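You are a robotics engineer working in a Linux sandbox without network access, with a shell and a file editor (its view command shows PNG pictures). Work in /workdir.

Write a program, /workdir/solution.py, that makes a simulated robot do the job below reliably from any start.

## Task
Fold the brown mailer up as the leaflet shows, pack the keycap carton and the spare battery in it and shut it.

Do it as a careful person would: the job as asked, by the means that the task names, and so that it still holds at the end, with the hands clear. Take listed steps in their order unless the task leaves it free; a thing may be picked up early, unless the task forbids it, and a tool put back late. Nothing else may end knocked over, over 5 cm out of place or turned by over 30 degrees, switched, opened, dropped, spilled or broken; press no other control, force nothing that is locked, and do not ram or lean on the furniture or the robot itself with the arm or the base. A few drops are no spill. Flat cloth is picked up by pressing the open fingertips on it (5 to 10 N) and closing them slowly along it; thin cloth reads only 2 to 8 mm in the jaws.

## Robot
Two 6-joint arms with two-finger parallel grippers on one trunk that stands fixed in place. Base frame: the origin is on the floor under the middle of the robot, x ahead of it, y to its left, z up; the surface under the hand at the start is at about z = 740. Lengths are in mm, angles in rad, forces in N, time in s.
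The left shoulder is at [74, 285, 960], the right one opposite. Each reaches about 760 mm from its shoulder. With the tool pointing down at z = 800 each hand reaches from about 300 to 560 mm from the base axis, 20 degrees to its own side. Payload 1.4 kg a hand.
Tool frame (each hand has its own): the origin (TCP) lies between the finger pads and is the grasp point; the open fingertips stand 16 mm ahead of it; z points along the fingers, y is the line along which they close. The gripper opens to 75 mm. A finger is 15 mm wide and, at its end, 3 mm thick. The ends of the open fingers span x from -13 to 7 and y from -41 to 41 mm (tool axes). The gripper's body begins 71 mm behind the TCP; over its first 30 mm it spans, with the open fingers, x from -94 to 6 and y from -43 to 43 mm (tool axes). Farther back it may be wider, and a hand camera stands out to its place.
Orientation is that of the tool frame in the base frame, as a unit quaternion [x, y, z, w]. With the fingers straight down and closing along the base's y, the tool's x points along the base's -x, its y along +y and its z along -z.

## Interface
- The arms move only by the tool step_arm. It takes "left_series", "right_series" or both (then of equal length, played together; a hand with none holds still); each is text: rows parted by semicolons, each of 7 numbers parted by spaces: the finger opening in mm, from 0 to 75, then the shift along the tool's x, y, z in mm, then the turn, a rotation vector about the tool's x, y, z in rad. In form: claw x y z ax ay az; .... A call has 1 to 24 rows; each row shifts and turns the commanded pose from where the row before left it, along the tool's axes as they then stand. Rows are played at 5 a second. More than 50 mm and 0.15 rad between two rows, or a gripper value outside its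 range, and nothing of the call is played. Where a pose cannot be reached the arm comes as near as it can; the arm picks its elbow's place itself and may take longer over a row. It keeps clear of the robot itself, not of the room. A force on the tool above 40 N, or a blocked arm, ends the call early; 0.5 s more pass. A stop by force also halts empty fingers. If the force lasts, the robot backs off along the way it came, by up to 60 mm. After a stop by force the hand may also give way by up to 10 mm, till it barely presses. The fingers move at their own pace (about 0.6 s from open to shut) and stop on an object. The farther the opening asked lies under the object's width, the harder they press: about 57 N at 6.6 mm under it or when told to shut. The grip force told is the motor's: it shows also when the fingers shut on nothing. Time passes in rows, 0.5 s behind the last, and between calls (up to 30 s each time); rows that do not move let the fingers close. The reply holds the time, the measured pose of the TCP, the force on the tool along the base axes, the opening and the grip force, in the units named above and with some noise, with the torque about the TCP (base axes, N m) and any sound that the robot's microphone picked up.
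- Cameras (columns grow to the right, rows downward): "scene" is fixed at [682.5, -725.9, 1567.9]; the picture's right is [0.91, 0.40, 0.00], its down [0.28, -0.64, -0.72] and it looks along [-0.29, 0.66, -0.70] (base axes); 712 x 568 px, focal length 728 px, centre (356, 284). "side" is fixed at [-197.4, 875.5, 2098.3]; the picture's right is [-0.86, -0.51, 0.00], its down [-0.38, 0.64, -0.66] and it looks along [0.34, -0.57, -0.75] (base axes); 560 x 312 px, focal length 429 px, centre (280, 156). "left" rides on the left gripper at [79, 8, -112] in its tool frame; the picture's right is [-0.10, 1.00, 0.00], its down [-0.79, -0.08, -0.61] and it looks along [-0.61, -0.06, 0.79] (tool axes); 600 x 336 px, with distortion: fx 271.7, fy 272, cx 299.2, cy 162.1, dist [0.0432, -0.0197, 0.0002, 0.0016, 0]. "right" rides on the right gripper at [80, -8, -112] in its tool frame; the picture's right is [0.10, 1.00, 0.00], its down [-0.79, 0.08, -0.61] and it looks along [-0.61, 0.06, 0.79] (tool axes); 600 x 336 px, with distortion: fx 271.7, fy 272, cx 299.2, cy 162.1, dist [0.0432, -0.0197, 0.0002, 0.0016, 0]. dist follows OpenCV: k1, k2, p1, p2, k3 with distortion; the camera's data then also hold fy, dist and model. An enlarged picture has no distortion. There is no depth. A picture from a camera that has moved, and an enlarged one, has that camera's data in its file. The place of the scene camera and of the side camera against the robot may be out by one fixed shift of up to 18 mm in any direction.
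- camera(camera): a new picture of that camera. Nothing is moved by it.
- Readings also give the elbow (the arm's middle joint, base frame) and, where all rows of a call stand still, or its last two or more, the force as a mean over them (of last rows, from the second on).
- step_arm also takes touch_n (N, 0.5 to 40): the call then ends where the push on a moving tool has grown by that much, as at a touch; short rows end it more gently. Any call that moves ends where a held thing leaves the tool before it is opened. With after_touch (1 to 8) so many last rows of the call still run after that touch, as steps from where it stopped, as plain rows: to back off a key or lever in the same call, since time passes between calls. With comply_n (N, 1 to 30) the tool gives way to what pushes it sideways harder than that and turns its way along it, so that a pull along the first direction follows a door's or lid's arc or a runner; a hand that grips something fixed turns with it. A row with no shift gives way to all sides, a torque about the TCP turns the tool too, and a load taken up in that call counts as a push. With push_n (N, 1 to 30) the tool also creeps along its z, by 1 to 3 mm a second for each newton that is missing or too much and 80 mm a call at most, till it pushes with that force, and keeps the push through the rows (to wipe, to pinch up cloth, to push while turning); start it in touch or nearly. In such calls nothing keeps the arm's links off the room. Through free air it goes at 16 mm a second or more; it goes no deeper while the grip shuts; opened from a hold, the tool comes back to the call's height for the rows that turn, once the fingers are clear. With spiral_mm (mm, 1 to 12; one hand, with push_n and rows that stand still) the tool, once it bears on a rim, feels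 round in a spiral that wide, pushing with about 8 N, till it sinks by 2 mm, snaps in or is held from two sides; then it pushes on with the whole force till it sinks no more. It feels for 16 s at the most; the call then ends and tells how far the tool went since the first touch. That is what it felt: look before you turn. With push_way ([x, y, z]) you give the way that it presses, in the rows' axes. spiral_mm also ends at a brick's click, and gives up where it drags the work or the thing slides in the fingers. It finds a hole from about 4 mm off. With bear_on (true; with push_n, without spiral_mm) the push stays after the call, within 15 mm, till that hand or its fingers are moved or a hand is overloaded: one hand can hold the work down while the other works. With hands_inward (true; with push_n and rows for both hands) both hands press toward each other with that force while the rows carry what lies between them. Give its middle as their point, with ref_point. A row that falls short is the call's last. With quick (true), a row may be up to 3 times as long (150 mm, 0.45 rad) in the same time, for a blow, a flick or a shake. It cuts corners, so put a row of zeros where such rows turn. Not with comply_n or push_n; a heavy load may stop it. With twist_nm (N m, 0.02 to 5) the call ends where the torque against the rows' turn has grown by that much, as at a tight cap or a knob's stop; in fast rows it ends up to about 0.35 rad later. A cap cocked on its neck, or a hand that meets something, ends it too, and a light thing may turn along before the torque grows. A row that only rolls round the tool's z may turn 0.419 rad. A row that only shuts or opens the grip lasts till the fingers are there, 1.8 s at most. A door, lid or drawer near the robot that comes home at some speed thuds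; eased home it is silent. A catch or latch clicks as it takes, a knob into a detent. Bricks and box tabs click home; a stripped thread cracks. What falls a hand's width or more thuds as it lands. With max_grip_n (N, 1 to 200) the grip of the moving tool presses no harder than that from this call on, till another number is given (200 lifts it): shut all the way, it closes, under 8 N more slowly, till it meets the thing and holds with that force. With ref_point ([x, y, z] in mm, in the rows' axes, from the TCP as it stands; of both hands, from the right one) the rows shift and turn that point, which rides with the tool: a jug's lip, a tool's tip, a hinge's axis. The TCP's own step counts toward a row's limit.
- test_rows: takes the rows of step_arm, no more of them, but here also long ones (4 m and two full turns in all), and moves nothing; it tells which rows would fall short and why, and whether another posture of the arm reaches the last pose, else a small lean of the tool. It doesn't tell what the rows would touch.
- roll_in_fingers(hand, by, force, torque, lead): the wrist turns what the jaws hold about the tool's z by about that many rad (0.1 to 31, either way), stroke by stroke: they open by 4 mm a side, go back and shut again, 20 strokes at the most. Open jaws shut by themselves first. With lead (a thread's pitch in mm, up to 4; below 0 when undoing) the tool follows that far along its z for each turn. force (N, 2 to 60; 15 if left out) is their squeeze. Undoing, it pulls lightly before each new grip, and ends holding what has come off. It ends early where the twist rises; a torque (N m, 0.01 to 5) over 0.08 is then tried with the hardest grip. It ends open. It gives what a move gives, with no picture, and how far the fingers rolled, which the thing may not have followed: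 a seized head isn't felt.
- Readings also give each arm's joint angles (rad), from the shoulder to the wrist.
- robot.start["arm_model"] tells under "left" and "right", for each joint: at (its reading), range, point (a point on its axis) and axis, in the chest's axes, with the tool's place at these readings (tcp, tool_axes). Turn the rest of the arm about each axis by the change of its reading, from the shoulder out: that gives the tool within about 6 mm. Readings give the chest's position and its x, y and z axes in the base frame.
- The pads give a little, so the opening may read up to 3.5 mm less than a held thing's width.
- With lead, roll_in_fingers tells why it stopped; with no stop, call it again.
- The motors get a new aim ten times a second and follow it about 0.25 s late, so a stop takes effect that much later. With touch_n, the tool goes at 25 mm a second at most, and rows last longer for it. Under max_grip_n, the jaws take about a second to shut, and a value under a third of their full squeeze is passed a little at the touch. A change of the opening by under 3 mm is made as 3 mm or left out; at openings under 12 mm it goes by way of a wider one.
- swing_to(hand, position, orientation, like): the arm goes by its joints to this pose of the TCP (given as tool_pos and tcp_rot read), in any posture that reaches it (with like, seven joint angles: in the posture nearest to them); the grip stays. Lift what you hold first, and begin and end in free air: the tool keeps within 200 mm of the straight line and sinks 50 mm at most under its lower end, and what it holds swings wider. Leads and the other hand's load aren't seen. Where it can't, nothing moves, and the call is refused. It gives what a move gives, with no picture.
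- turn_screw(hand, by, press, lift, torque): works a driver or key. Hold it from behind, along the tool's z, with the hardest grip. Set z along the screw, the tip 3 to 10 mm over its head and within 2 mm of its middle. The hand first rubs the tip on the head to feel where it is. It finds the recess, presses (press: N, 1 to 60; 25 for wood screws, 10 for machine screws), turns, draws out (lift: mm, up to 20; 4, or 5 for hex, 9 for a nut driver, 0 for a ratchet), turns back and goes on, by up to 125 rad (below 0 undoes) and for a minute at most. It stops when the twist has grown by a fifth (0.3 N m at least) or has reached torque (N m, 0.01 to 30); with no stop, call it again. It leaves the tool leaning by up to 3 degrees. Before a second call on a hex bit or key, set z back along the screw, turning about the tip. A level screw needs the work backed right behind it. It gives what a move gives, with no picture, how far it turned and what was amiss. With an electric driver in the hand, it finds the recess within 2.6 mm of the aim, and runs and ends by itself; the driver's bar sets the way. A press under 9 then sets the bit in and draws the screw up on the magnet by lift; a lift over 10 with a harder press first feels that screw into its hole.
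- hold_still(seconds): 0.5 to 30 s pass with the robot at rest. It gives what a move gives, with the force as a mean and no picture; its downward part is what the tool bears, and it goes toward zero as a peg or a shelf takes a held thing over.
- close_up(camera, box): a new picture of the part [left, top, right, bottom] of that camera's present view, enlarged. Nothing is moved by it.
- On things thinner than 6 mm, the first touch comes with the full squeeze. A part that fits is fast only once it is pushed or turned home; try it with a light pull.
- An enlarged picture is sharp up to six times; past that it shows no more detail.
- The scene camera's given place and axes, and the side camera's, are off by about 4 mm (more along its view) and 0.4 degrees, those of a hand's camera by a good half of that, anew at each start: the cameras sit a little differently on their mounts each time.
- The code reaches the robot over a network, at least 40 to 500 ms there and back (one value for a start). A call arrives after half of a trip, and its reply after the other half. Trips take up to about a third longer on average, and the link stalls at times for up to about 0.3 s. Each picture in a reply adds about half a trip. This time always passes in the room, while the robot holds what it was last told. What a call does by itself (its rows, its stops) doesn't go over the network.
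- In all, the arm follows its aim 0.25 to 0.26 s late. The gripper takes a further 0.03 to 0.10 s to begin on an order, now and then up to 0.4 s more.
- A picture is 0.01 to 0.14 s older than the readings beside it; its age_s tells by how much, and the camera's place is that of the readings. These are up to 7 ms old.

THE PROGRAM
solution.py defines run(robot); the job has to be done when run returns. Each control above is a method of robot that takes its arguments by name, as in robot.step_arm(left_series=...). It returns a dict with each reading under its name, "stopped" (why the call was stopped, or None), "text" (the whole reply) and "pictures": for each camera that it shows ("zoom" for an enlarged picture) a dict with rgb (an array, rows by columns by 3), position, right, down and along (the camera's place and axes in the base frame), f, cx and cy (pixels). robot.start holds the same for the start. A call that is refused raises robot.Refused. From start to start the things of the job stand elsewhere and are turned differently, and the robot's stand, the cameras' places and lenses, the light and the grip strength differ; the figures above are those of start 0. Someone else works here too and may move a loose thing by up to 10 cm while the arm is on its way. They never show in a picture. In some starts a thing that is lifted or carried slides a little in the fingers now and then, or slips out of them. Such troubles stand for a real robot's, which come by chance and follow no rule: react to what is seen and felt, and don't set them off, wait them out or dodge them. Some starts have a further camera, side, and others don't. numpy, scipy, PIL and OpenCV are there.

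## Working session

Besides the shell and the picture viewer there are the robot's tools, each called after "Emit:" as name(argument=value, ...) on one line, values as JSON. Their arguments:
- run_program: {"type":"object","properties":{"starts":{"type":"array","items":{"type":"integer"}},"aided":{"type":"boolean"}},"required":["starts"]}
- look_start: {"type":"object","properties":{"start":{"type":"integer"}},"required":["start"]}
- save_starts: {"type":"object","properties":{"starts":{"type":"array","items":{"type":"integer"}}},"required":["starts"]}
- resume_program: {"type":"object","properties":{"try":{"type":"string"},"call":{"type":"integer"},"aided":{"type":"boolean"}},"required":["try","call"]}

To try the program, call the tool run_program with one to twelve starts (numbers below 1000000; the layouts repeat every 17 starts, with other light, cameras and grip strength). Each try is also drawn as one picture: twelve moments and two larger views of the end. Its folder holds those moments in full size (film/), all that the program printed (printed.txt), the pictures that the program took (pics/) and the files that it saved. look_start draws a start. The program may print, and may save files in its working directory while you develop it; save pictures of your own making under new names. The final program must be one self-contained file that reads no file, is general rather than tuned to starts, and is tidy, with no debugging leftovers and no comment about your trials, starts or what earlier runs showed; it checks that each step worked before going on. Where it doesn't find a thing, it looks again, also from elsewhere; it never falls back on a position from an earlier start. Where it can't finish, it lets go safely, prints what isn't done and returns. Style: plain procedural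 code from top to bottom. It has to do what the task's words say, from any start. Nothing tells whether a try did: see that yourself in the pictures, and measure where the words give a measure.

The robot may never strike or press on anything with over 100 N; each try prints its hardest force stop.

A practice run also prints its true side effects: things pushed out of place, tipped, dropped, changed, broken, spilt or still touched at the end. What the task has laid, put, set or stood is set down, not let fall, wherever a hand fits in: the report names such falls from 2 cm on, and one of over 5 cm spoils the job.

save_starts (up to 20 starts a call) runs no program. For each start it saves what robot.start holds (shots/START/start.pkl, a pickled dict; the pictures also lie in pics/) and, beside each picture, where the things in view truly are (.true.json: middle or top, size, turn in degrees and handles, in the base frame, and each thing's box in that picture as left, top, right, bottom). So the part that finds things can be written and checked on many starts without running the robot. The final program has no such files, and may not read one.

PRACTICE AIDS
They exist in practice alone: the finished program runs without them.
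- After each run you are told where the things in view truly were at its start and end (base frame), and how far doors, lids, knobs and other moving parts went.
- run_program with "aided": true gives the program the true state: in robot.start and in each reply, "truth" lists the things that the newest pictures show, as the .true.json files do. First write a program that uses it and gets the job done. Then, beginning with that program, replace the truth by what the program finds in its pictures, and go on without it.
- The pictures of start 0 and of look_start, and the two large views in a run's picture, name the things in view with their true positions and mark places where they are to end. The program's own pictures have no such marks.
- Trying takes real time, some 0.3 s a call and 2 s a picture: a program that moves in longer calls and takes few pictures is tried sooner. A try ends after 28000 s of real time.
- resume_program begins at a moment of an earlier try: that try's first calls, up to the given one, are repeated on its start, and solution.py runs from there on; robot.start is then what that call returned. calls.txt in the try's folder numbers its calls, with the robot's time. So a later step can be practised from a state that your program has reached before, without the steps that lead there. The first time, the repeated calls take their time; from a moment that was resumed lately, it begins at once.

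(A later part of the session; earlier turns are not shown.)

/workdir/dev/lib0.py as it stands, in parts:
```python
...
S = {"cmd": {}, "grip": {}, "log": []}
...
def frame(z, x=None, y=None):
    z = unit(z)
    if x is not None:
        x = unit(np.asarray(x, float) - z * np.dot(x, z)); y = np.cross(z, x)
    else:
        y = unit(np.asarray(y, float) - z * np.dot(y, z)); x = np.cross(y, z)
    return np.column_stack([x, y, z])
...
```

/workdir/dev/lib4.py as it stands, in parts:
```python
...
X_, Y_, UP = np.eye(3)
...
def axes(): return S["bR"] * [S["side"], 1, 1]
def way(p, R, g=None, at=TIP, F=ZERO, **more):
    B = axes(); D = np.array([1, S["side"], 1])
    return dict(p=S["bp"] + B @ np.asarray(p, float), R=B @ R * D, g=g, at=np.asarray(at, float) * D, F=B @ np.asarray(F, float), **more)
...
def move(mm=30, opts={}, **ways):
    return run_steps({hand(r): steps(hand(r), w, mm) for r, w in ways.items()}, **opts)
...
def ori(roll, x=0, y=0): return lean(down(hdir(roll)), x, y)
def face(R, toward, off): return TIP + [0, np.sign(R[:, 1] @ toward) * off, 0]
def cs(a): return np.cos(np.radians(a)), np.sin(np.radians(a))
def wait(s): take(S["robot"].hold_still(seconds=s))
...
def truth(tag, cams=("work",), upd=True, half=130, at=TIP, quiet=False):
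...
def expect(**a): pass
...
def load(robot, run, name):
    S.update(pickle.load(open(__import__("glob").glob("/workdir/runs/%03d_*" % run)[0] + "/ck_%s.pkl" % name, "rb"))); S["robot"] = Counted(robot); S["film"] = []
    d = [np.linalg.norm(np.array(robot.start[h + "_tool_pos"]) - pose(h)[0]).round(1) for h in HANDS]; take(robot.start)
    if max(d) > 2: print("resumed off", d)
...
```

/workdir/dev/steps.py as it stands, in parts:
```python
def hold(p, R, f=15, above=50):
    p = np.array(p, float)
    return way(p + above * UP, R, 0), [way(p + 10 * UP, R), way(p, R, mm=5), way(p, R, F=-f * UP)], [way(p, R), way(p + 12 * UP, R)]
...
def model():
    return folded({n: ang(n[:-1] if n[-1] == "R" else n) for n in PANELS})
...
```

```bash
cd /workdir && cat dev/st0.py dev/box.py dev/steps.py dev/e24.py
```

```text
SCENE = {'scene': {'position': [682.5, -725.9, 1567.9], 'right': [0.9147, 0.4042, 0.0], 'down': [0.2816, -0.6373, -0.7174], 'along': [-0.29, 0.6561, -0.6967], 'f': 728.1, 'cx': 356.0, 'cy': 284.0, 'size': (568, 712)}, 'side': {'position': [-197.4, 875.5, 2098.3], 'right': [-0.8611, -0.5085, 0.0], 'down': [-0.3807, 0.6446, -0.663], 'along': [0.3371, -0.5709, -0.7486], 'f': 428.6, 'cx': 280.0, 'cy': 156.0, 'size': (312, 560)}}
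ARM0 = {'arm_model': {'left': {'at': [0.82624, 0.40527, 0.0, 1.44199, 1.28631, 1.57725, 0.8224], 'range': [[-2.58309, 3.01942], [-1.53589, 2.05949], [0.0, 0.0], [0.03491, 3.05433], [-1.53589, 1.53589], [0.03491, 3.10669], [-2.05949, 2.05949]], 'point': [[60.0, 300.0, -40.9], [73.5, 285.3, 0.0], [73.5, 285.3, 0.0], [144.1, 208.7, 242.6], [314.9, 23.4, 233.5], [342.1, -6.1, 159.8], [315.7, 22.9, 124.2]], 'axis': [[0.0, 0.0, -1.0], [0.7354, 0.6776, 0.0], [0.0, 0.0, 0.0], [0.7354, 0.6776, 0.0], [0.7354, 0.6776, 0.0], [0.6776, -0.7354, 0.0082], [-0.0103, 0.0017, 0.9999]], 'slides': [False, False, False, False, False, False, False], 'tcp': [273.0, 22.8, -7.2], 'tool_axes': [[-0.9999, 0.0039, -0.0103], [0.0039, 1.0, -0.0016], [0.0103, -0.0017, -0.9999]]}, 'right': {'at': [-0.85312, 0.39776, 0.0, 1.45543, 1.28037, 1.58232, -0.8498], 'range': [[-2.58309, 3.01942], [-1.53589, 2.05949], [0.0, 0.0], [0.03491, 3.05433], [-1.53589, 1.53589], [0.03491, 3.10669], [-2.05949, 2.05949]], 'point': [[60.0, -300.0, -40.9], [73.2, -315.0, 0.0], [73.2, -315.0, 0.0], [140.4, -392.1, 243.4], [306.2, -581.9, 232.7], [332.5, -612.1, 159.1], [306.4, -582.8, 123.5]], 'axis': [[0.0, 0.0, 1.0], [0.7533, 0.6577, 0.0], [0.0, 0.0, 0.0], [0.7533, 0.6577, 0.0], [0.7533, 0.6577, 0.0], [-0.6577, 0.7533, -0.008], [-0.0034, -0.0135, -0.9999]], 'slides': [False, False, False, False, False, False, False], 'tcp': [262.0, -584.5, -7.4], 'tool_axes': [[-1.0, 0.0033, 0.0033], [0.0032, 0.9999, -0.0135], [-0.0034, -0.0135, -0.9999]]}}, 'chest position': [0.1, -0.0, 960.1]}
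def mirrored(half): return half + [(-x, y) for x, y in half[::-1]]
def panels():
    """name: (parent, point on the crease, direction from the crease outward, outline)"""
    P = {"base": (None, None, None, mirrored([(86, -54), (88.3, -54), (88.3, 54), (86, 54)])),
         "front": ("base", (0, -54), (0, -1), mirrored([(0.1, -103.6), (5.5, -105), (9.3, -109), (10.8, -114.7), (85, -114.7), (85, -54)])),
         "back": ("base", (0, 54), (0, 1), mirrored([(85, 54), (85, 115)])),
         "lid": ("back", (0, 115), (0, 1), mirrored([(76.7, 115), (76.7, 220)])),
         "tuck": ("lid", (0, 220), (0, 1), mirrored([(73, 220), (73, 252), (71.3, 261), (66.5, 268.5), (59, 273.5), (50, 275.3)]))}
    for s, k in ((1, "R"), (-1, "L")):
        side = lambda pts: [(s * x, y) for x, y in pts][::s]
        ear = [(85, 57), (131.8, 57), (135, 60.4), (135, 97), (109.8, 111.4), (85, 112.9)]
        P["fear" + k] = ("front", (s * 85, 0), (s, 0), side([(x, -y) for x, y in ear[::-1]]))
        P["bear" + k] = ("back", (s * 85, 0), (s, 0), side(ear))
        P["wing" + k] = ("lid", (s * 76.7, 0), (s, 0), side([(76.7, 118), (86, 119.5), (94, 123.5), (102, 130), (129, 162.3), (129, 195.2), (76.7, 213.8)]))
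        P["outer" + k] = ("base", (s * 88.3, 0), (s, 0), side([(88.3, -55.4), (149.3, -55.4), (149.3, 55.4), (88.3, 55.4)]))
        P["top" + k] = ("outer" + k, (s * 149.3, 0), (s, 0), side([(149.3, -51.6), (156.1, -51.6), (156.1, 51.6), (149.3, 51.6)]))
        P["inner" + k] = ("top" + k, (s * 156.1, 0), (s, 0), side([(156.1, -51.4), (215.3, -48.4), (215.3, -38), (218, -36), (218, -21), (215.3, -19), (215.3, 19), (218, 21), (218, 36), (215.3, 38), (215.3, 48.4), (156.1, 51.4)]))
    return P
PANELS = panels()
def folded(angle):
    """each panel's turn and shift in the box frame; flat points lie at z = 1.5"""
    T = {"base": (np.eye(3), np.zeros(3))}
    for n, (parent, at, out, _) in PANELS.items():
        if parent:
            Q = rot(np.radians(angle.get(n, 0)) * np.array([out[1], -out[0], 0.])); a = np.array([*at, 1.5]); R, t = T[parent]
            T[n] = (R @ Q, R @ (a - Q @ a) + t)
    return T
def hold(p, R, f=15, above=50):
    p = np.array(p, float)
    return way(p + above * UP, R, 0), [way(p + 10 * UP, R), way(p, R, mm=5), way(p, R, F=-f * UP)], [way(p, R), way(p + 12 * UP, R)]
def edge_lift(E, n, R, g, f):
    at = face(R, n, g / 2) + [6, 0, 0]; T = lambda d, z, f=0, fz=0, **k: way(E + n * d + UP * z, R, g, at, -n * f + UP * fz, **k)
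    return T(8, 35), [T(8, 6), T(8, -1, mm=4), T(-1, -1, mm=4)], [T(-2, -1, f * .6, -7, n=4), T(-2, -1, f, -2, n=3), T(-2, -1, f, 0, n=2)]
def arc(hinge, out, R, g, toward, pad=True):
    def A(a, along, r, fr=0, ft=0, dz=0, R=R, g=g, mm=8, fx=0):
        c, s = cs(a); u = out * c + UP * s; t = UP * c - out * s
        return way(np.array(hinge, float) + along + u * r + UP * dz, R, g, face(R, toward, g / 2) + [6, 0, 0] if pad else face(R, toward, g / 2 + 2.5), t * ft - u * fr + X_ * fx, mm=mm, pad=1)
    return A
def pad(n, back, rock, yaw):
    """the hand over an edge with outward normal n: leaning outward by back, then along the edge toward the camera's side by rock"""
    e = np.cross(UP, n) * np.sign(np.cross(UP, n) @ [1, -1, 0]); s = np.sign(np.cross(e, -n)[2])
    return rot(s * UP * np.radians(yaw)) @ tilt(tilt(down(e), e, rock), n, back)
def front_wall(test=0):
    S['side'] = 1
    RH = tilt(down([-.3, -1, 0]), [-1, .3, 0], 35); PH = np.array([-14, 38, 2.]); h0, h1, h2 = hold(PH, RH, 16)
    K = lambda f, n=4: way(PH, RH, F=[0, -f, -16], n=n)
    def P(a, fr, ft, rock, yaw, deep=0, r=60., dz=0, g=62, X=55, fz=0, **k):
        R = pad(-Y_, 7, rock, yaw); c, s = cs(a); u = UP * s - Y_ * c; t = UP * c + Y_ * s
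        return way([X, -54, dz] + u * r, R, g, face(R, -Y_, g / 2) + [6.5, 0, -deep], t * ft - u * fr + UP * fz, pad=1, **k)
    jmove(hold=h0, work=P(0, 0, 0, 0, -9, r=70, dz=35)); move(hold=h1, work=[P(0, 0, 0, 0, -9, r=70, dz=6)])
    w = P(0, 0, 0, 0, -9, r=68, dz=-3, mm=4); move(work=[w]); z = where("work", w["at"])[2] - .5; print("table", z)
    move(hold=[K(4, 6)], work=[P(0, 0, 0, 0, -9, r=66, dz=z, n=1), P(0, 3, 0, 0, -9, dz=z, fz=-1, n=3), P(0, 8, 0, 0, -9, dz=z, fz=-1.5, n=3)]); truth("touch", upd=False, at=w["at"])
    move(work=[P(0, 8, 0, 24, -9, dz=z, fz=-3, n=8)]); truth("rocked", upd=False, at=w["at"])
    move(work=[P(0, 8, 0, 24, 4, dz=z, fz=-2, n=5)]); truth("yawed", upd=False, at=w["at"])
    move(work=[P(6, 8, 1.8, 24, 4, 5, n=3), P(16, 8, 4.4, 24, 4, 5, n=3), P(30, 7, 4.6, 24, 4, 5, n=4)]); expect(front=30); truth("front 30", upd=False, at=w["at"])
    move(work=[P(55, 4, 4.6, 26, 0, 8, n=5)]); expect(front=55); truth("front 55", upd=False); need(front=(35, 99))
    R1 = ori(0, 30, -5); A = arc([48, -54, 0], -Y_, R1, 40, -Y_)
    move(hold=[K(3)], work=[P(70, 1, 4.5, 28, 0, 14, g=55, mm=5), A(90, 15 * X_, 46, 0, 5, R=R1, g=40)]); expect(front=90); truth("front 90", upd=False)
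    expect(front=130); move(work=[A(120, 15 * X_, 50, 0, 5, R=R1, g=34), A(144, 15 * X_, 52, 0, 10, R=R1, g=34)]); truth("front pressed", upd=False)
    wait(12); truth("front held", upd=False)
    expect(front=90); move(hold=[K(0)], work=[A(130, 15 * X_, 52, 0, 2, R=R1, g=34), A(100, 15 * X_, 52, R=R1, g=34), A(80, 15 * X_, 52, R=R1, g=34), A(80, 15 * X_, 100, R=R1, g=34, mm=20)]); truth("front rest")
    move(hold=h2 + [way([-40, 30, 90], RH)], work=[way([150, -20, 120], R1)])
def back_wall():
    S['side'] = 1
    n = np.array([.335, .942, 0]); e = np.array([.942, -.335, 0])
    RH = ori(180, -20, -26); R_in = ori(180, -20, -5); PH = np.array([-8, -16, 2.]); h0, h1, h2 = hold(PH, RH, 16)
    K = lambda f: way(PH, RH, F=f * n - 16 * UP, n=4)
    R = tilt(tilt(down(e), e, 10), n, 5); a0, a1, a2 = edge_lift(np.array([96, 207, 0]), n, R, 62, 5)
    jmove(hold=way(PH + [-25, 5, 80], R_in, 0), work=a0); move(hold=[way(PH + [0, 3, 10], R_in), way(PH + [0, 0, 8], RH)] + h1[1:], work=a1[:1])
    A = arc([0, 54, 0], Y_, R, 62, n); move(work=a1[1:]); move(hold=[K(2)], work=a2)
    move(work=[A(a, 95 * X_, 150, 4.8, 1.7, -1, mm=4, fx=-1.7) for a in (10, 22)]); expect(back=22); truth("back 22", upd=False)
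    move(work=[A(35, 95 * X_, 150, 4.8, 1.7, -1, mm=4, fx=-1.7)]); expect(back=35); truth("back peak", upd=False)
    expect(back=8); move(hold=[K(0)], work=[A(22, 95 * X_, 153, 1, .5, -2), A(15, 98 * X_, 160), A(15, 108 * X_, 165)])
    truth("back lifted"); need(back=(1.5, 99))
    R0 = tilt(down(e), e, 35); R1 = ori(0, 35, 0); R2 = ori(0, 35, 22)
    A = arc([0, 54, 0], Y_, R0, 0, -Y_, False)
    move(work=[A(20, 110 * X_, 180, mm=20), A(8, 105 * X_, 170, dz=-16, mm=15), A(8, 85 * X_, 160, dz=-16), A(8, 83 * X_, 158, 4, 0, -16)])
    expect(back=0); move(work=[A(25, 83 * X_, 156, 4, 1.5, -16, mm=6), A(45, 83 * X_, 154, 3, 1.5, -16), A(60, 83 * X_, 152, 2, 1.5, -16, mm=12),
                A(75, 83 * X_, 135, 1, 1.5, R=R1, mm=12), A(90, 83 * X_, 130, 1, 1.5, R=R2, mm=12), A(105, 80 * X_, 115, 1, 1.7, R=R2, mm=12), A(115, 70 * X_, 85, 1, 2.3, R=R2, mm=12), A(122, 62 * X_, 55, 1, 3.5, R=R2, mm=12), A(142, 62 * X_, 55, 0, 10, R=R2)])
    truth("back pressed", ("work",), upd=False)
    wait(12); truth("back held", upd=False)
    move(work=[A(125, 62 * X_, 55, 0, 2, R=R2), A(95, 62 * X_, 55, R=R2), A(60, 62 * X_, 55, R=R2, mm=15), A(60, 170 * X_, 60, R=R2, mm=40)])
    expect(back=88, lid=-15); move(work=[way([190, 70, 55], R1), way([190, -15, 55], ori(0, 25, 0))]); truth("back rest", ("work", "scene"))
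    move(hold=h2[:1] + [way(PH + [0, 3, 8], RH), way([-30, -5, 10], ori(180, -25, -10))]); truth("walls", ("work", "scene"))
def box_pose(): return S["bp"][:2].copy(), np.degrees(np.arctan2(S["bR"][1, 0], S["bR"][0, 0]))
def drag(c, yaw, f=6):
    S["side"] = 1; pts = np.array([[-170, -15, 2.], [170, -15, 2.]]); Rs = [ori(180, -20, 0), ori(0, 20, 0)]
    W = lambda dz, f=0, **k: [way(p + dz * UP, R, 0, F=-f * UP, **k) for p, R in zip(pts, Rs)]
    both = lambda P: move(left=[p[0] for p in P], right=[p[1] for p in P])
    jmove(left=W(60)[0], right=W(60)[1])
    for attempt in range(3):
        c0, y0 = box_pose()
        if np.linalg.norm(c - c0) < 6 and abs(yaw - y0) < 2: break
        P = [W(10), W(0, mm=5), W(0, f)]; N = int(max(3, np.linalg.norm(c - c0) / 12 + abs(yaw - y0) / 4))
        for k in range(1, N + 1):
            set_box(c0 + (np.array(c) - c0) * k / N, y0 + (yaw - y0) * k / N); w = W(0, n=1)
            for i in (0, 1): w[i]["F"] = unit(w[i]["p"] - P[-1][i]["p"]) * .4 * (f + .5) - f * UP
            P.append(w)
        both(P + [[dict(w, n=2) for w in P[-1]], W(0, f), W(0), W(30)]); truth("dragged", ("right",))
    both([W(60)])
def ang(n): return S["ang"].get(n if n in PANELS else n + "RL"[S["side"] < 0], 0)
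def model():
    return folded({n: ang(n[:-1] if n[-1] == "R" else n) for n in PANELS})
def ear(wall, rows, secs):
    e = wall[0] + "ear"; Q, t = model()[wall]; sg = 1 if wall == "back" else -1
    def P(phi, r, s, roll, x, y, f=0, **k):
        c, sn = cs(phi)
        return way(Q @ [85 + r * c, sg * (54 + s), 1.5 + r * sn] + t, ori(roll, x, y), 0, F=f * Q @ [-sn, 0, c], **k)
    W = [P(*r) for r in rows]
    move(work=W[:2]); truth(e + " start", upd=False)
    for w, r in zip(W[2:], rows[2:]):
        expect(**{e: r[0] + 15}); move(mm=10, work=[w])
        if r[0] in (35, 120, 155): truth("%s %d" % (e, r[0]), upd=False)
    wait(secs); truth(e + " held", ("work", "scene"), upd=False)
    expect(**{e: 135}); move(mm=12, work=[P(*r[:6]) for r in rows[-2:-3:-1]]); expect(**{e: 90})
    move(mm=15, work=[P(*rows[-3][:6]), P(60, 60, 25, *rows[-3][3:6]), P(35, 100, 40, *rows[-3][3:6])]); truth(e + " rest")
FEAR = [(-22, 95, 30, -160, 30, -5), (-42, 48, 20, -160, 30, -10), (-10, 38, 18, -160, 30, -18, 1), (35, 37, 18, -160, 34, -12, 2), (80, 37, 18, -160, 35, 0, 2.3), (120, 37, 18, -160, 35, 10, 2.3), (155, 37, 18, -160, 35, 14, 2.3)]
BEAR = [(-14, 95, 22, -160, 28, 18), (-38, 46, 18, -160, 28, 22), (-10, 38, 18, -160, 28, 25, 1), (35, 37, 18, -160, 34, 10, 2), (80, 37, 18, -160, 35, -10, 2.3), (120, 37, 18, -160, 30, -20, 2.3), (155, 37, 18, -160, 30, -28, 2.3)]
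def ears(secs=4):
    h0, h1, h2 = hold([-46, -3, 2], ori(180, -20, -8), 16, 90)
    move(hold=[way([-170, -10, 100], ori(180, -25, -8), 0), h0] + h1, work=[way([200, 0, 70], ori(-100, 25, 0), 0), way([190, 60, 45], ori(-160, 28, 10), 0)])
    ear("back", BEAR, secs); ear("front", FEAR, secs)
    move(hold=h2 + [h0, way([-170, -10, 100], ori(180, -25, -8), 0)], work=[way([190, -30, 100], ori(-90, 25, 0), 0), way([170, -10, 100], ori(0, 25, -8), 0)])
PH = np.array([-28, 0, 2.]); RH = ori(180, -32, -3)
def walls_in():
    R = ori(0, 35, 5)
    def E(wall, X=100, dy=5, f=0, lid=None):
        Q, t = folded(dict(back=wall, lid=ang("lid") if lid is None else lid))["lid"]
        return way(Q @ [X, 205, 1.5] + t + [0, dy, -18], R, 0, F=-f * Y_)
    b = ang("back")
    move(work=[E(b, 190, 25), E(b, 100, 25)]); truth("behind wing", upd=False)
    expect(back=78); move(mm=12, work=[E(b), E(78, f=.5)]); expect(back=92); move(mm=12, work=[E(92, f=1.5)]); truth("back in", upd=False)
    expect(back=82); move(mm=15, work=[E(75), E(75, 190)])
    R = ori(0, 35, -8)
    def Q(a, r, off, f=0, X=60):
        c, s = cs(a); u = UP * s - Y_ * c; t = UP * c + Y_ * s
        return way([X, -54, 1.5] + u * r + t * off, R, 0, F=t * f)
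    move(work=[way([190, -20, 90], R), Q(55, 55, -8, X=140), Q(55, 50, -8)]); expect(front=90)
    move(mm=12, work=[Q(75, 48, -6, 1), Q(90, 48, -6, 3)]); truth("front in", upd=False)
    expect(front=85); move(mm=15, work=[Q(60, 50, -8), Q(55, 55, -8, X=140), way([200, -30, 80], R)]); truth("walls in", ("work", "scene"))
def flap_up():
    K = lambda f, n=4: way(PH, RH, F=[f, 0, -16], n=n)
    def P(a, fr, ft, rock, yaw, deep=0, r=127., dz=0, g=62, fz=0, back=7, **k):
        R = pad(X_, back, rock, yaw); c, s = cs(a); u = UP * s + X_ * c; t = UP * c - X_ * s
        return way([88.3, -8, dz] + u * r, R, g, face(R, X_, g / 2) + [6.5, 0, -deep], t * ft - u * fr + UP * fz, pad=1, **k)
    move(work=[P(0, 0, 0, 0, -9, r=137, dz=45), P(0, 0, 0, 0, -9, r=137, dz=6)])
    w = P(0, 0, 0, 0, -9, r=135, dz=-3, mm=4); move(work=[w]); z = where("work", w["at"])[2] - .5; print("table", z)
    move(hold=[K(3, 6)], work=[P(0, 0, 0, 0, -9, r=133, dz=z, n=1), P(0, 3, 0, 0, -9, dz=z, fz=-1, n=3), P(0, 6, 0, 0, -9, dz=z, fz=-1.5, n=3)]); truth("touch", upd=False, at=w["at"])
    move(work=[P(0, 6, 0, 24, -9, dz=z, fz=-3, n=8)]); truth("rocked", upd=False, at=w["at"])
    move(work=[P(0, 6, 0, 24, 4, dz=z, fz=-2, n=5)]); truth("yawed", upd=False, at=w["at"])
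    expect(outer=30); move(work=[P(4, 5, .8, 24, 4, 5, n=3), P(14, 4, 1.4, 24, 4, 5, n=4), P(30, 3, 1.5, 24, 4, 5, n=5)]); truth("flap 30", upd=False, at=w["at"])
    expect(outer=55); move(work=[P(55, 1.5, 1.5, 26, 0, 10, n=6)]); truth("flap 55", upd=False); need(**{"outer" + "RL"[S["side"] < 0]: (30, 99)})
    expect(outer=80); move(hold=[K(1)], work=[P(85, 0, 1.5, 26, 0, 14, r=124, back=12, n=6)]); truth("flap 85", upd=False)
    expect(outer=60); move(work=[P(65, 0, 0, 26, 0, 14, r=126, back=12, mm=15), P(50, 0, 0, 26, 0, 0, r=150, back=12, mm=15)])
    expect(outer=45); move(work=[way([215, 0, 130], ori(-90, 25, -25), 0)]); truth("flap rest", ("work", "scene")); S["ang"]["outer" + "RL"[S["side"] < 0]] = 37
def roll_in():
    K = lambda f, n=4: way(PH, RH, F=[f, 0, -16], n=n)
    def T(x, z, lx, g=0, F=(0, 0), **k):
        R = ori(-90, lx, -25); return way([x, 4, z], R, g, face(R, -X_, g / 2), [F[0], 0, F[1]], pad=1, **k)
    def O(a, r, lx, f):
        c, s = cs(a); return T(88.3 + r * c + 4 * s, 1.5 + r * s - 4 * c, lx, 0, (-f * s, f * c))
    def I(phi, lx, g, F, r=45):
        c, s = cs(phi); return T(88.3 - 6.8 * min(1, phi / 150) - r * s + 2 * c, 62.5 + r * c + 2 * s, lx, g, F)
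    a = ang("outer")
    move(work=[O(a - 22, 135, 28, 0), O(a - 14, 105, 28, 0)])
    expect(outer=88); move(mm=12, work=[O(a, 105, 28, 1), O(70, 105, 25, 1.6), O(90, 106, 22, 2)]); truth("outer 90", upd=False)
    expect(outer=90, top=30, inner=15); move(mm=10, work=[I(20, 18, 12, (-3.3, -1.2)), I(45, 14, 45, (-2.5, -2.5))]); truth("roll 45", upd=False)
    expect(top=55, inner=35); move(mm=10, work=[I(65, 12, 64, (-1.5, -3.2)), I(90, 12, 62, (0, -3.5))]); truth("roll 90", upd=False)
    expect(top=70, inner=50); move(mm=8, work=[I(105, 11, 56, (-1, -3.4)), I(120, 10, 50, (-1.5, -3))]); truth("roll 120", upd=False)
    expect(top=80, inner=70); move(mm=8, work=[I(135, 9, 42, (-2, -2.5)), I(150, 8, 32, (-2.5, -2))]); truth("roll 150", upd=False)
    seat()
def seat():
    K = lambda f, n=4: way(PH, RH, F=[f, 0, -16], n=n)
    R = ori(-90, 1, -25); C = lambda g, x=85, z=8.5, **k: way([x, 4, z], R, g, **k)
    expect(top=90, inner=90); move(mm=5, work=[C(31, 75, 10, F=[-2, 0, -1]), C(0, n=4), C(0, n=5)]); truth("pinched", upd=False); print("width", S["r"][hand("work") + "_grip_width"])
    R1 = ori(-90, 0, -43); palm = np.array([6, 0, -56.]); Pm = lambda z, f, g=9, **k: way([85, -20, z], R1, g, palm, -f * UP, **k)
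    move(work=[C(9, n=4)]); move(work=[Pm(72, 0, mm=7), Pm(64, 4, n=3), Pm(64, 15, n=6), Pm(64, 15, n=2)]); truth("seated", upd=False)
    move(hold=[K(0, 6)], work=[Pm(66, 0, n=6), Pm(66, 0, 30, n=2), way([85, 0, 90], R, 30), way([170, -10, 100], ori(-45, 20, -15), 0)]); truth("up")
def world(p, R, g=None, at=TIP, F=ZERO, **k): return dict(p=np.array(p, float), R=R, g=g, at=at, F=np.array(F, float), **k)
def pick(c, yaw, width, back):
    h = hand("work"); c = np.array([c[0], c[1], 740.]); best = []
    for e in (hdir(yaw), -hdir(yaw)):
        R = tilt(down(e), e, back); q, err = reach(h, world(c, R)); best.append((abs(q[5]) + err, R))
    R = min(best, key=lambda b: b[0])[1]; z = 5 + 6.5 * np.sin(np.radians(back))
    move(work=[world(S["bp"] + axes() @ [170, -10, 130], *fk(h, S["q"][h])[1:])]); jmove(work=world(c + 90 * UP, R, min(75, width + 24))); truth("over", upd=False)
    move(work=[world(c + 30 * UP, R), world(c + z * UP, R, mm=8)]); move(opts=dict(max_grip_n=20), work=[world(c + z * UP, R, 0, n=7)]); print("held", S["r"][h + "_grip_width"], S["r"][h + "_gripper_force"])
    move(work=[world(c + 25 * UP, R, mm=8), world(c + 110 * UP, R)]); return z
def place(x, y, R, z, width):
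    jmove(work=way([170, -20, 115], R)); move(work=[way([x, y - 8, 105], R), way([x, y, 60], R, mm=15), way([x, y, z + 3], R, mm=8)]); truth("down", upd=False)
    move(opts=dict(max_grip_n=200), work=[way([x, y, z + 3], R, width + 5, n=4)]); move(work=[way([x, y, 40], R, mm=10), way([x, y - 8, 100], R), way([170, -20, 115], R)])
    T = truth("placed", ("work", "scene"))
    for n in ("spare battery", "keycap carton"):
        if n in T: print(n, S["bR"].T @ (np.array(T[n]["centre"]) + [*BIAS[:2], 0] - S["bp"]), T[n]["yaw"] - box_pose()[1], T[n].get("tilt"))
def seq():
    h0, h1, h2 = hold(PH, RH, 16, 90)
    seat()
    move(hold=h2 + [h0, way([-170, -10, 100], ori(180, -25, -8), 0)], work=[way([170, -10, 100], ori(0, 25, -8), 0)]); truth("sides", ("left", "right"))
    z = pick([323.5, 241.5], -19.6, 38, 22); place(47, 4, ori(-90, -10, -22), z + 3, 38)
    move(work=[way([200, -20, 115], ori(-45, 20, -15))])
    S["side"] = 1
    z = pick([336.5, -399.5], -5.6, 50, 0); place(22, 0, ori(0, 0, 0), z, 50)
def main(robot):
    load(robot, 58, 246); seq()
```

Emit:
resume_program(try="058_start0", call=246, aided=true)

```text
start 0: the program ran to its end; ended at 485 s after 37 calls; force stops 0; side effects: none; picture: runs/059_start0/film.png
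truly, at the start (base frame, mm): brown mailer middle [357.0, -96.0, 741.0], turned -88.0 degrees; keycap carton middle [335.0, -398.0, 748.0], turned -5.0 degrees; brown mailer inside top [361.0, -96.0, 743.0], turned -88.0 degrees; spare battery middle [322.0, 237.0, 749.0], turned -27.0 degrees; brown mailer left front ear middle [271.0, 10.0, 741.0], turned to -0.0 degrees (shut 90.0, open 0.0); brown mailer left outer wall middle [354.0, 23.0, 741.0], turned to -0.0 degrees (shut 90.0, open 0.0); brown mailer left wall top middle [353.0, 56.0, 741.0], turned to 0.0 degrees (shut 90.0, open 0.0); brown mailer left inner wall middle [352.0, 90.0, 741.0], turned to 0.0 degrees (shut 90.0, open 0.0); brown mailer front wall middle [273.0, -99.0, 741.0], turned to 0.0 degrees (shut 90.0, open 0.0); brown mailer left back ear middle [437.0, 15.0, 741.0], turned to 0.0 degrees (shut 90.0, open 0.0); brown mailer back wall middle [442.0, -94.0, 741.0], turned to -0.0 degrees (shut 90.0, open 0.0); brown mailer right front ear middle [277.0, -207.0, 741.0], turned to -0.0 degrees (shut 90.0, open 0.0); brown mailer left lid wing middle [522.0, 8.0, 741.0], turned to 0.0 degrees (shut 90.0, open 0.0); brown mailer right outer wall middle [360.0, -215.0, 741.0], turned to -0.0 degrees (shut 90.0, open 0.0); brown mailer lid middle [524.0, -92.0, 741.0], turned to -0.0 degrees (shut 90.0, open 0.0); brown mailer right back ear middle [443.0, -203.0, 741.0], turned to 0.0 degrees (shut 90.0, open 0.0)
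truly, at the end (base frame, mm): brown mailer middle [381.0, -4.0, 741.0], turned -90.0 degrees; keycap carton middle [379.0, -32.0, 751.0], turned 90.0 degrees; brown mailer inside top [385.0, -4.0, 743.0], turned -90.0 degrees; spare battery middle [383.0, 43.0, 752.0], turned 1.0 degrees; brown mailer right wall top middle [381.0, -89.0, 803.0], turned to 89.1 degrees (shut 90.0, open 0.0); brown mailer right lid wing middle [452.0, -103.0, 852.0], turned to 1.2 degrees (shut 90.0, open 0.0); brown mailer right outer wall middle [381.0, -92.0, 772.0], turned to 89.5 degrees (shut 90.0, open 0.0); brown mailer left wall top middle [380.0, 81.0, 803.0], turned to 82.2 degrees (shut 90.0, open 0.0); brown mailer right inner wall middle [381.0, -85.0, 773.0], turned to 90.2 degrees (shut 90.0, open 0.0); brown mailer left lid wing middle [453.0, 96.0, 852.0], turned to 0.0 degrees (shut 90.0, open 0.0); brown mailer right back ear middle [411.0, -89.0, 771.0], turned to 89.5 degrees (shut 90.0, open 0.0); brown mailer left outer wall middle [380.0, 85.0, 772.0], turned to 89.6 degrees (shut 90.0, open 0.0); brown mailer left front ear middle [351.0, 81.0, 770.0], turned to 89.5 degrees (shut 90.0, open 0.0); brown mailer left inner wall middle [380.0, 77.0, 773.0], turned to 97.1 degrees (shut 90.0, open 0.0); brown mailer left back ear middle [411.0, 81.0, 771.0], turned to 89.5 degrees (shut 90.0, open 0.0); brown mailer lid middle [453.0, -4.0, 852.0], turned to -18.6 degrees (shut 90.0, open 0.0)
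truly, parts that move: brown mailer left front ear turns from 90 (shut) to 0 (open) degrees: -0 at the start, -0 to 115 on the way, 89.5 at the end; brown mailer left outer wall turns from 90 (shut) to 0 (open) degrees: -0 at the start, -0 to 90.7 on the way, 89.6 at the end; brown mailer left wall top turns from 90 (shut) to 0 (open) degrees: 0 at the start, -0.2 to 95.7 on the way, 82.2 at the end; brown mailer left inner wall turns from 90 (shut) to 0 (open) degrees: 0 at the start, 0 to 109.7 on the way, 97.1 at the end; brown mailer front wall turns from 90 (shut) to 0 (open) degrees: 0 at the start, 0 to 90.7 on the way, 90.5 at the end; brown mailer left back ear turns from 90 (shut) to 0 (open) degrees: 0 at the start, 0 to 101.4 on the way, 89.5 at the end; brown mailer back wall turns from 90 (shut) to 0 (open) degrees: -0 at the start, -0 to 89.3 on the way, 89.3 at the end; brown mailer right front ear turns from 90 (shut) to 0 (open) degrees: -0 at the start, -0 to 89.5 on the way, 89.5 at the end
[pinched t=423 #248] box [0 0 0] +0 bearL=90 fearL=90 innerL=109 topL=71 | H -31 -4 4 (2 1 -19 |22|) W 87 9 16 (-1.7 1.3 -5.4)
width 8.4
  #250 TEXT heard: click, click
[seated t=430 #251] box [0 1 0] -1 back=89 innerL=98 topL=82 | H -31 -4 4 (2 1 -19 |21|) W 89 17 6 (0.1 5.4 -16.1)
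[up t=435 #253] box [0 1 0] -1 innerL=97 outerL=90 | H -33 -4 4 (1 1 -20 |22|) W 169 -14 98 (0.6 -0.4 1.6)
[sides t=438 #256] box [0 1 0] +0  | H -171 -10 99 (0 -0 1 |4|) W 169 -10 99 (0.3 -0.6 1.6)
[over t=442 #259] box [0 0 0] +0  | H -171 -11 99 (0 -0 0 |3|) W 246 -62 88 (0.4 -1.0 2.9)
held 37.8 17.0
[down t=454 #265] box [0 0 0] +0  | H -172 -11 98 (0 -0 0 |3|) W 49 1 12 (-0.2 0.4 -0.0)
[placed t=459 #269] box [0 0 0] +0  | H -172 -12 99 (0 -0 0 |2|) W 170 -22 113 (-0.1 0.0 0.5)
spare battery [-47.    1.5  12. ] 91.6 0
keycap carton [394.5 -41.9   8. ] 85.6 0
[over t=466 #273] box [0 0 0] +0  | H -200 -19 113 (-1 -1 2 |3|) W 395 -41 90 (-0.1 0.1 -0.4)
held 48.9 16.3
[down t=480 #279] box [0 0 0] +0  | H -199 -19 113 (-0 -1 2 |2|) W 24 -0 9 (-0.1 -0.2 0.1)
[placed t=485 #283] box [0 0 0] +0  | H -199 -19 113 (-0 -1 1 |3|) W 173 -18 117 (-0.5 -0.2 -0.6)
spare battery [-47.    1.5  12. ] 91.6 0
keycap carton [28.  -1.7 11. ] 180.6 0
```

View /workdir/runs/059_start0/film.png

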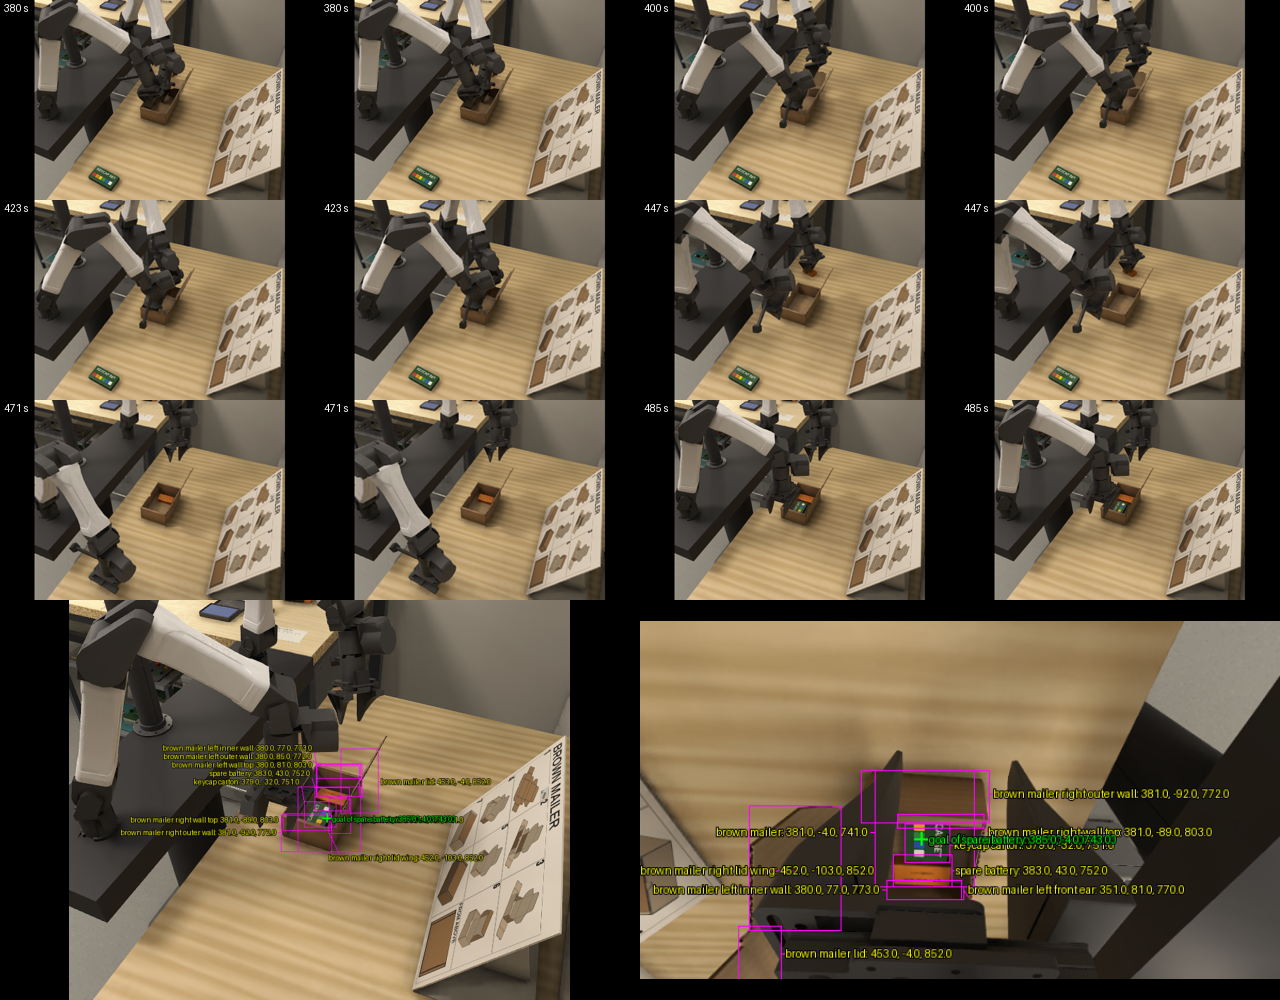

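```bash
cd /workdir && cat dev/p.sh dev/show.py dev/dry.py dev/t2.py dev/clear.py; ls runs/059_start0/pics | tail -30
```

```text
cd /workdir; date; d=$(ls -d runs/* | tail -1); n=$(wc -c < $d/printed.txt); if [ $n -gt 2900 ]; then head -c $((n-2700)) $d/printed.txt | cut -c1-230; fi; echo; python3 dev/show.py - $1
import pickle,cv2,numpy as np,sys,glob
d=sorted(glob.glob('/workdir/runs/*'))[-1] if len(sys.argv)<2 or sys.argv[1]=='-' else glob.glob('/workdir/runs/%03d_*'%int(sys.argv[1]))[0]
F=pickle.load(open(d+'/film.pkl','rb'))
sel=[F[i] for i in eval(sys.argv[2])] if len(sys.argv)>2 else F
n=len(sel); cols=1 if n==1 else 2 if n<=4 else 3 if n<=9 else 4; W=min(712,1500//cols); H=int(W*.8)
ims=[]
for f in sel:
    im=f[2]['rgb'][:,:,::-1]; s=min(W/im.shape[1],H/im.shape[0]); im=cv2.resize(im,None,fx=s,fy=s,interpolation=cv2.INTER_AREA)
    c=np.zeros((H,W,3),'u1'); c[:im.shape[0],:im.shape[1]]=im[:H,:W]; cv2.putText(c,f[0],(5,20),0,.6,(0,255,0),2); ims.append(c)
while len(ims)%cols: ims.append(ims[0]*0)
cv2.imwrite('/workdir/pics/v.png',np.vstack([np.hstack(ims[i:i+cols]) for i in range(0,len(ims),cols)]))
print(d,len(F))
import sys
for f in ('lib0','lib4','st0','box','clear','steps'): exec(open('/workdir/dev/%s.py'%f).read())
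load_arms(ARM0)
def dry_start(c=(358.5,-97.5), yaw=-88.6, ang={}):
    S.update(off={h: np.zeros(6) for h in HANDS}, q={h: S["arm"][h]["at"].copy() for h in HANDS}, F={h: ZERO for h in HANDS}, grip={h: 75 for h in HANDS}, side=1, ang=dict(ang), sent={}); set_box(c, yaw)
def dry_load(run, name):
    S.update(pickle.load(open(__import__("glob").glob("/workdir/runs/%03d_*" % run)[0] + "/ck_%s.pkl" % name, "rb")))
FREE = 30
def run_steps(Q, **kw):
    n = max(len(s) for s in Q.values()); lim = {}; near = {}; gp = cg = (999, 0); dqm = (0, 0, ''); zmin = xmin = 999
    tree, N = scene_tree({k: round(v) for k, v in S["ang"].items()})
    for k in range(n):
        for h, st in Q.items():
            q, dq, g, F = st[min(k, len(st) - 1)]; S["q"][h] = q; S["F"][h] = F; S["grip"][h] = g; S["sent"][h] = q + dq
        if k % 2 and k < n - 1: continue
        X = {}; C = {}
        for h in HANDS:
            q = S["q"][h]; Xw, back = arm_pts(h, q, 2 * round(S["grip"][h] / 2)); X[h] = (Xw - S["bp"]) @ S["bR"]; C[h] = arm_pts(h, S["sent"].get(h, q), 2 * round(S["grip"][h] / 2))[0]
            if h not in Q: continue
            dqm = max(dqm, (np.degrees(np.abs(S["sent"][h] - q).max()), np.degrees(np.linalg.norm(rotvec(fk(h, q)[1] @ fk(h, S["sent"][h])[1].T))), h[0]))
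            L = S["arm"][h]["lim"]; qs = S["sent"][h]; m = np.minimum(qs - L[:, 0], L[:, 1] - qs); lim[h] = min(lim.get(h, (9, 0)), (m.min(), m.argmin()))
            zmin = min(zmin, X[h][back > 80, 2].min()); low = C[h][C[h][:, 2] < 915]; xmin = min(xmin, low[:, 0].min() if len(low) else 999)
            if tree:
                d, i = tree.query(X[h][back > FREE], distance_upper_bound=16); ok = np.isfinite(d)
                for p in set(N[i[ok]]): key = h[0] + ":" + p; near[key] = min(near.get(key, (99,)), (d[ok][N[i[ok]] == p].min() - 1.5, k))
        gp = min(gp, (cKDTree(X["left"]).query(X["right"], distance_upper_bound=80)[0].min(), k))
        cg = min(cg, (cKDTree(C["left"]).query(C["right"], distance_upper_bound=80)[0].min(), k))
    import inspect
    print("  line %d rows %d" % (inspect.stack()[2].lineno, n), " ".join("%s-lim%.2f(j%d)" % (h[0], *v) for h, v in lim.items() if v[0] < .25), "gap%.0f@%d" % gp if gp[0] < 45 else "", "CMD%.0f@%d" % cg if cg[0] < 45 else "", "dq%.1f/%.1f%s" % dqm if dqm[0] > 9.5 or dqm[1] > 16 else "", "z%.0f" % zmin if zmin < 30 else "", "x%.0f" % xmin if xmin < 200 else "", " ".join("%s %.0f@%d" % (k, *v) for k, v in sorted(near.items(), key=lambda t: t[1]) if v[0] < 10))
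    return True
def truth(tag, *a, **k): print("[%s]" % tag); return {}
def wait(s): pass
def force(*a): return ZERO
def expect(**a): S["ang"].update({(k + ("R" if S["side"] > 0 else "L") if k not in PANELS else k): v for k, v in a.items()})
def qtrue(h): return S["q"][h]
def need(**k): pass
import sys
exec(open('/workdir/dev/dry.py').read()); exec(open('/workdir/dev/%s.py'%sys.argv[1]).read())
dry_load(int(sys.argv[2]), sys.argv[3]); FREE=16
if len(sys.argv)>4: exec(sys.argv[4])
seq()
import cv2, itertools
from functools import lru_cache
from scipy.spatial import cKDTree
def grid(a, b, s=5): return np.linspace(a, b, max(2, int(abs(b - a) / s) + 1))
@lru_cache(None)
def hand_pts(h, g):
    P = []
    for b in grid(0, 87, 4):
        t = min(24, 2.5 + .167 * b if b < 27 else 7 + .4 * (b - 27))
        for x in grid(max(-94, -6 - .93 * b - max(0, b - 47) * .4), 6.5, 6):
            for y in (g / 2, g / 2 + t): P += [(x, y, 16 - b), (x, -y, 16 - b)]
    for x in grid(-94, 6, 8):
        for y in grid(-43, 43, 8): P += [(x, y, -71), (x, y, -101)]
    for z in grid(-101, -195, 10):
        for a in grid(0, 6.1, .35): P.append((-44.5 + 33 * np.cos(a), 33 * np.sin(a), z))
    c = np.array([79, 8 if h == "left" else -8, -112.]); al = np.array([-.61, 0, .79]); dn = np.array([-.79, 0, -.61])
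    for a in (-13, 0, 13):
        for b in (-13, 0, 13):
            for d in (-28, -14, 0): P.append(c + a * dn + [0, b, 0] + d * al)
    for t in grid(0, 1, .08):
        for y in (-6, 6): P.append(np.array([-10, y, -115]) * (1 - t) + (c - 20 * al + [0, y, 0]) * t)
    return np.array(P, float)
def cyl(a, b, r):
    R = frame(b - a, [.3, .5, .1]); t = np.linspace(0, 2 * np.pi, 16, endpoint=False); ring = r * (np.outer(np.cos(t), R[:, 0]) + np.outer(np.sin(t), R[:, 1]))
    return np.vstack([a + (b - a) * s + ring for s in grid(0, 1, 12 / np.linalg.norm(b - a))] + [a + ring / 2, b + ring / 2])
def arm_pts(h, q, g):
    p, R, pts, axs = fk(h, q, True); P = hand_pts(h, g); w = p + R @ [-44.5, 0, -166]; d = unit(pts[4] - w)
    A = [P @ R.T + p, cyl(w - 40 * d, w + 90 * d, 33), cyl(pts[3] - 35 * axs[3], pts[3] + 35 * axs[3], 33), cyl(pts[3], w + 30 * d, 30), cyl(pts[3], pts[2], 42)]
    X = np.vstack(A); back = np.r_[16 - P[:, 2], np.full(len(X) - len(P), 300)]
    return X, back
FLAT = {}
for n, (_, _, _, o) in PANELS.items():
    o = np.array(o, "f4"); lo, hi = o.min(0), o.max(0)
    FLAT[n] = np.array([(x, y, 1.5) for x in grid(lo[0], hi[0], 3) for y in grid(lo[1], hi[1], 3) if cv2.pointPolygonTest(o, (float(x), float(y)), True) > -.5])
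_T = {}
def scene_tree(angles):
    key = repr(angles)
    if key not in _T:
        P = []; N = []
        for angle in angles if isinstance(angles, list) else [angles]:
            T = folded(angle)
            for n in PANELS:
                if abs(T[n][0][2, 2] - 1) + abs(T[n][1][2]) > .01: P.append(FLAT[n] @ T[n][0].T + T[n][1]); N += [n] * len(P[-1])
        _T[key] = (cKDTree(np.vstack(P)) if P else None, np.array(N))
    return _T[key]
def check(h, angles, p, R, g, at, free=25):
    q, e = reach(h, way(p, R, g, at)); lim = S["arm"][h]["lim"]; Xw, back = arm_pts(h, q, g); X = (Xw - S["bp"]) @ S["bR"]
    tree, N = scene_tree(angles); near = {}
    if tree:
        d, i = tree.query(X[back > free], distance_upper_bound=40); ok = np.isfinite(d)
        for n in set(N[i[ok]]): near[n] = d[ok][N[i[ok]] == n].min() - 1.5
    low = Xw[Xw[:, 2] < 915]
    return dict(e=e, q=q, lim=np.minimum(q - lim[:, 0], lim[:, 1] - q).min(), z=X[back > 80, 2].min(), near=near, xmin=low[:, 0].min() if len(low) else 999, X=X)
def text(h, c): return "%s e%.0f lim%.2f q3=%.2f z%.0f x%.0f " % (h[0], c["e"], c["lim"], c["q"][2], c["z"], c["xmin"]) + " ".join("%s:%.0f" % (n, v) for n, v in sorted(c["near"].items(), key=lambda t: t[1]) if v < 16)
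def gap(a, b): return cKDTree(a["X"]).query(b["X"], distance_upper_bound=150)[0].min()
def report(tag, angles, free=25, **H):
    C = {h: check(h, angles, *a, free) for h, a in H.items()}
    print(tag, "|", " | ".join(text(h, c) for h, c in C.items()), "| gap %.0f" % gap(*C.values()) if len(C) == 2 else "")
def search(tag, h, angles, p, g, toward, off, rolls, lx, ly, other=None, free=25, top=5, maxlean=45):
    out = []
    for r, x, y in itertools.product(rolls, lx, ly):
        R = lean(down(hdir(r)), x, y)
        if -R[2, 2] < np.cos(np.radians(maxlean)): continue
        c = check(h, angles, p, R, g, face(R, toward, off), free); gp = gap(c, other) if other else 150
        sc = min([40, *c["near"].values(), c["z"] - 10, c["xmin"] - 170, c["lim"] * 100, 40 - 10 * c["e"], gp - 20])
        out.append((sc, r, x, y, text(h, c) + (" gap%.0f" % gp if other else "")))
    print(tag)
    for o in sorted(out, key=lambda o: -o[0])[:top]: print("   %.0f roll %d lean %d %d : %s" % o)
289_left.json
289_left.png
292_left.json
292_left.png
295_left.json
295_left.png
297_left.json
297_left.png
299_left.json
299_left.png
300_right.json
300_right.png
303_left.json
303_left.png
310_left.json
310_left.png
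313_left.json
313_left.png
314_zoom.json
314_zoom.png
318_right.json
318_right.png
325_right.json
325_right.png
328_right.json
328_right.png
329_zoom.json
329_zoom.png
```

```bash
cd /workdir && cat >> dev/steps.py <<'EOF'
PC = np.array([0, -6, 19.]); RC = ori(180, -30, -16)
def wing(L=62, peak=150, secs=3):
    Q, t = model()["lid"]; c, s = cs(L); R = Q @ frame([-s, -c, 0], [c, -s, 0]); N = Q[:, 2]
    def P(X, n, g, F=(0, 0), s=58, **k): return way(Q @ [X, 115 + s, 1.5 + n] + t, R, g, face(R, N, g / 2), Q @ [F[0], 0, F[1]], pad=1, **k)
    def A(phi, g, f, r=40, skew=0, **k):
        c, s = cs(phi); c2, s2 = cs(phi + skew); d = 4 if phi < 60 else 1.5
        return P(76.7 + r * c + d * s, r * s - d * c, g, (-f * s2, f * c2), **k)
    def both(*W):
        W = [dict(w, n=w.get("n", 4)) for w in W]
        move(work=W, hold=[way(PC, RC, F=-(axes().T @ w["F"]) * [.8, .8, 0] - 18 * UP, n=w["n"]) for w in W])
    move(work=[P(165, -20, 50, s=85), P(117, -18, 50, mm=15)]); truth("behind wing", upd=False)
    expect(wing=15); both(A(0, 50, .5, n=2), A(18, 50, 3.3, skew=10)); truth("wing 18", ("work", "scene"), upd=False)
    expect(wing=50); both(A(50, 50, 3.8, skew=10)); truth("wing 50", upd=False)
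    expect(wing=90); both(A(90, 52, 3.8)); truth("wing 90", upd=False)
    expect(wing=120); both(A(120, 44, 4, skew=-20)); truth("wing 120", upd=False)
    g = 52 * cs(peak)[1] + 3
    expect(wing=peak); both(P(40, g + 1.5, g + 3, (-3, -1)), P(28, g - 1.5, g, (-1, 0), n=3)); truth("wing peak", ("work", "scene"), upd=False)
    wait(secs)
    expect(wing=120); both(P(45, 44, 50), P(75, 50, 58, n=3)); expect(wing=90); move(work=[P(110, 50, 58), P(165, 40, 58, s=85)]); truth("wing rest", ("work", "scene"))
def wings():
    for side in (1, -1):
        S["side"] = side; h0, h1, h2 = hold(PC, RC, 18, 75)
        move(hold=[way([-150, -25, 110], ori(180, -30, -16), 0), h0] + h1, work=[way([200, 0, 130], ori(0, 35, 0), 50), way([200, 90, 140], ori(0, 50, 15), 50)])
        wing()
        move(hold=h2 + [h0, way([-150, -25, 110], ori(180, -30, -16), 0)], work=[way([200, 0, 130], ori(0, 35, 0), 0)])
EOF
cat > dev/e25.py <<'EOF'
def seq():
    S["ang"]["lid"] = -18.6
    wings()
def main(robot):
    load(robot, 59, 283); seq()
EOF
python3 dev/t2.py e25 59 283
```

```text
  line 189 rows 24 r-lim0.07(j3)   dq11.0/20.2l   l:front 9@18
UNREACHABLE right [177.3  89.6 138.8] 11 [-0.03, 1.03, 0.87, 1.54, 0.57, -1.65]
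UNREACHABLE right [165.  101.7 136.1] 29 [-0.03, 1.14, 0.72, 1.54, 0.49, -1.6]
  line 177 rows 7 r-lim0.00(j3)      
[behind wing]Traceback (most recent call last):
  File "/workdir/dev/t2.py", line 5, in <module>
    seq()
    ~~~^^
  File "<string>", line 3, in seq
  File "<string>", line 190, in wings
  File "<string>", line 178, in wing
  File "<string>", line 173, in A
TypeError: wing.<locals>.P() got multiple values for argument 'n'
```

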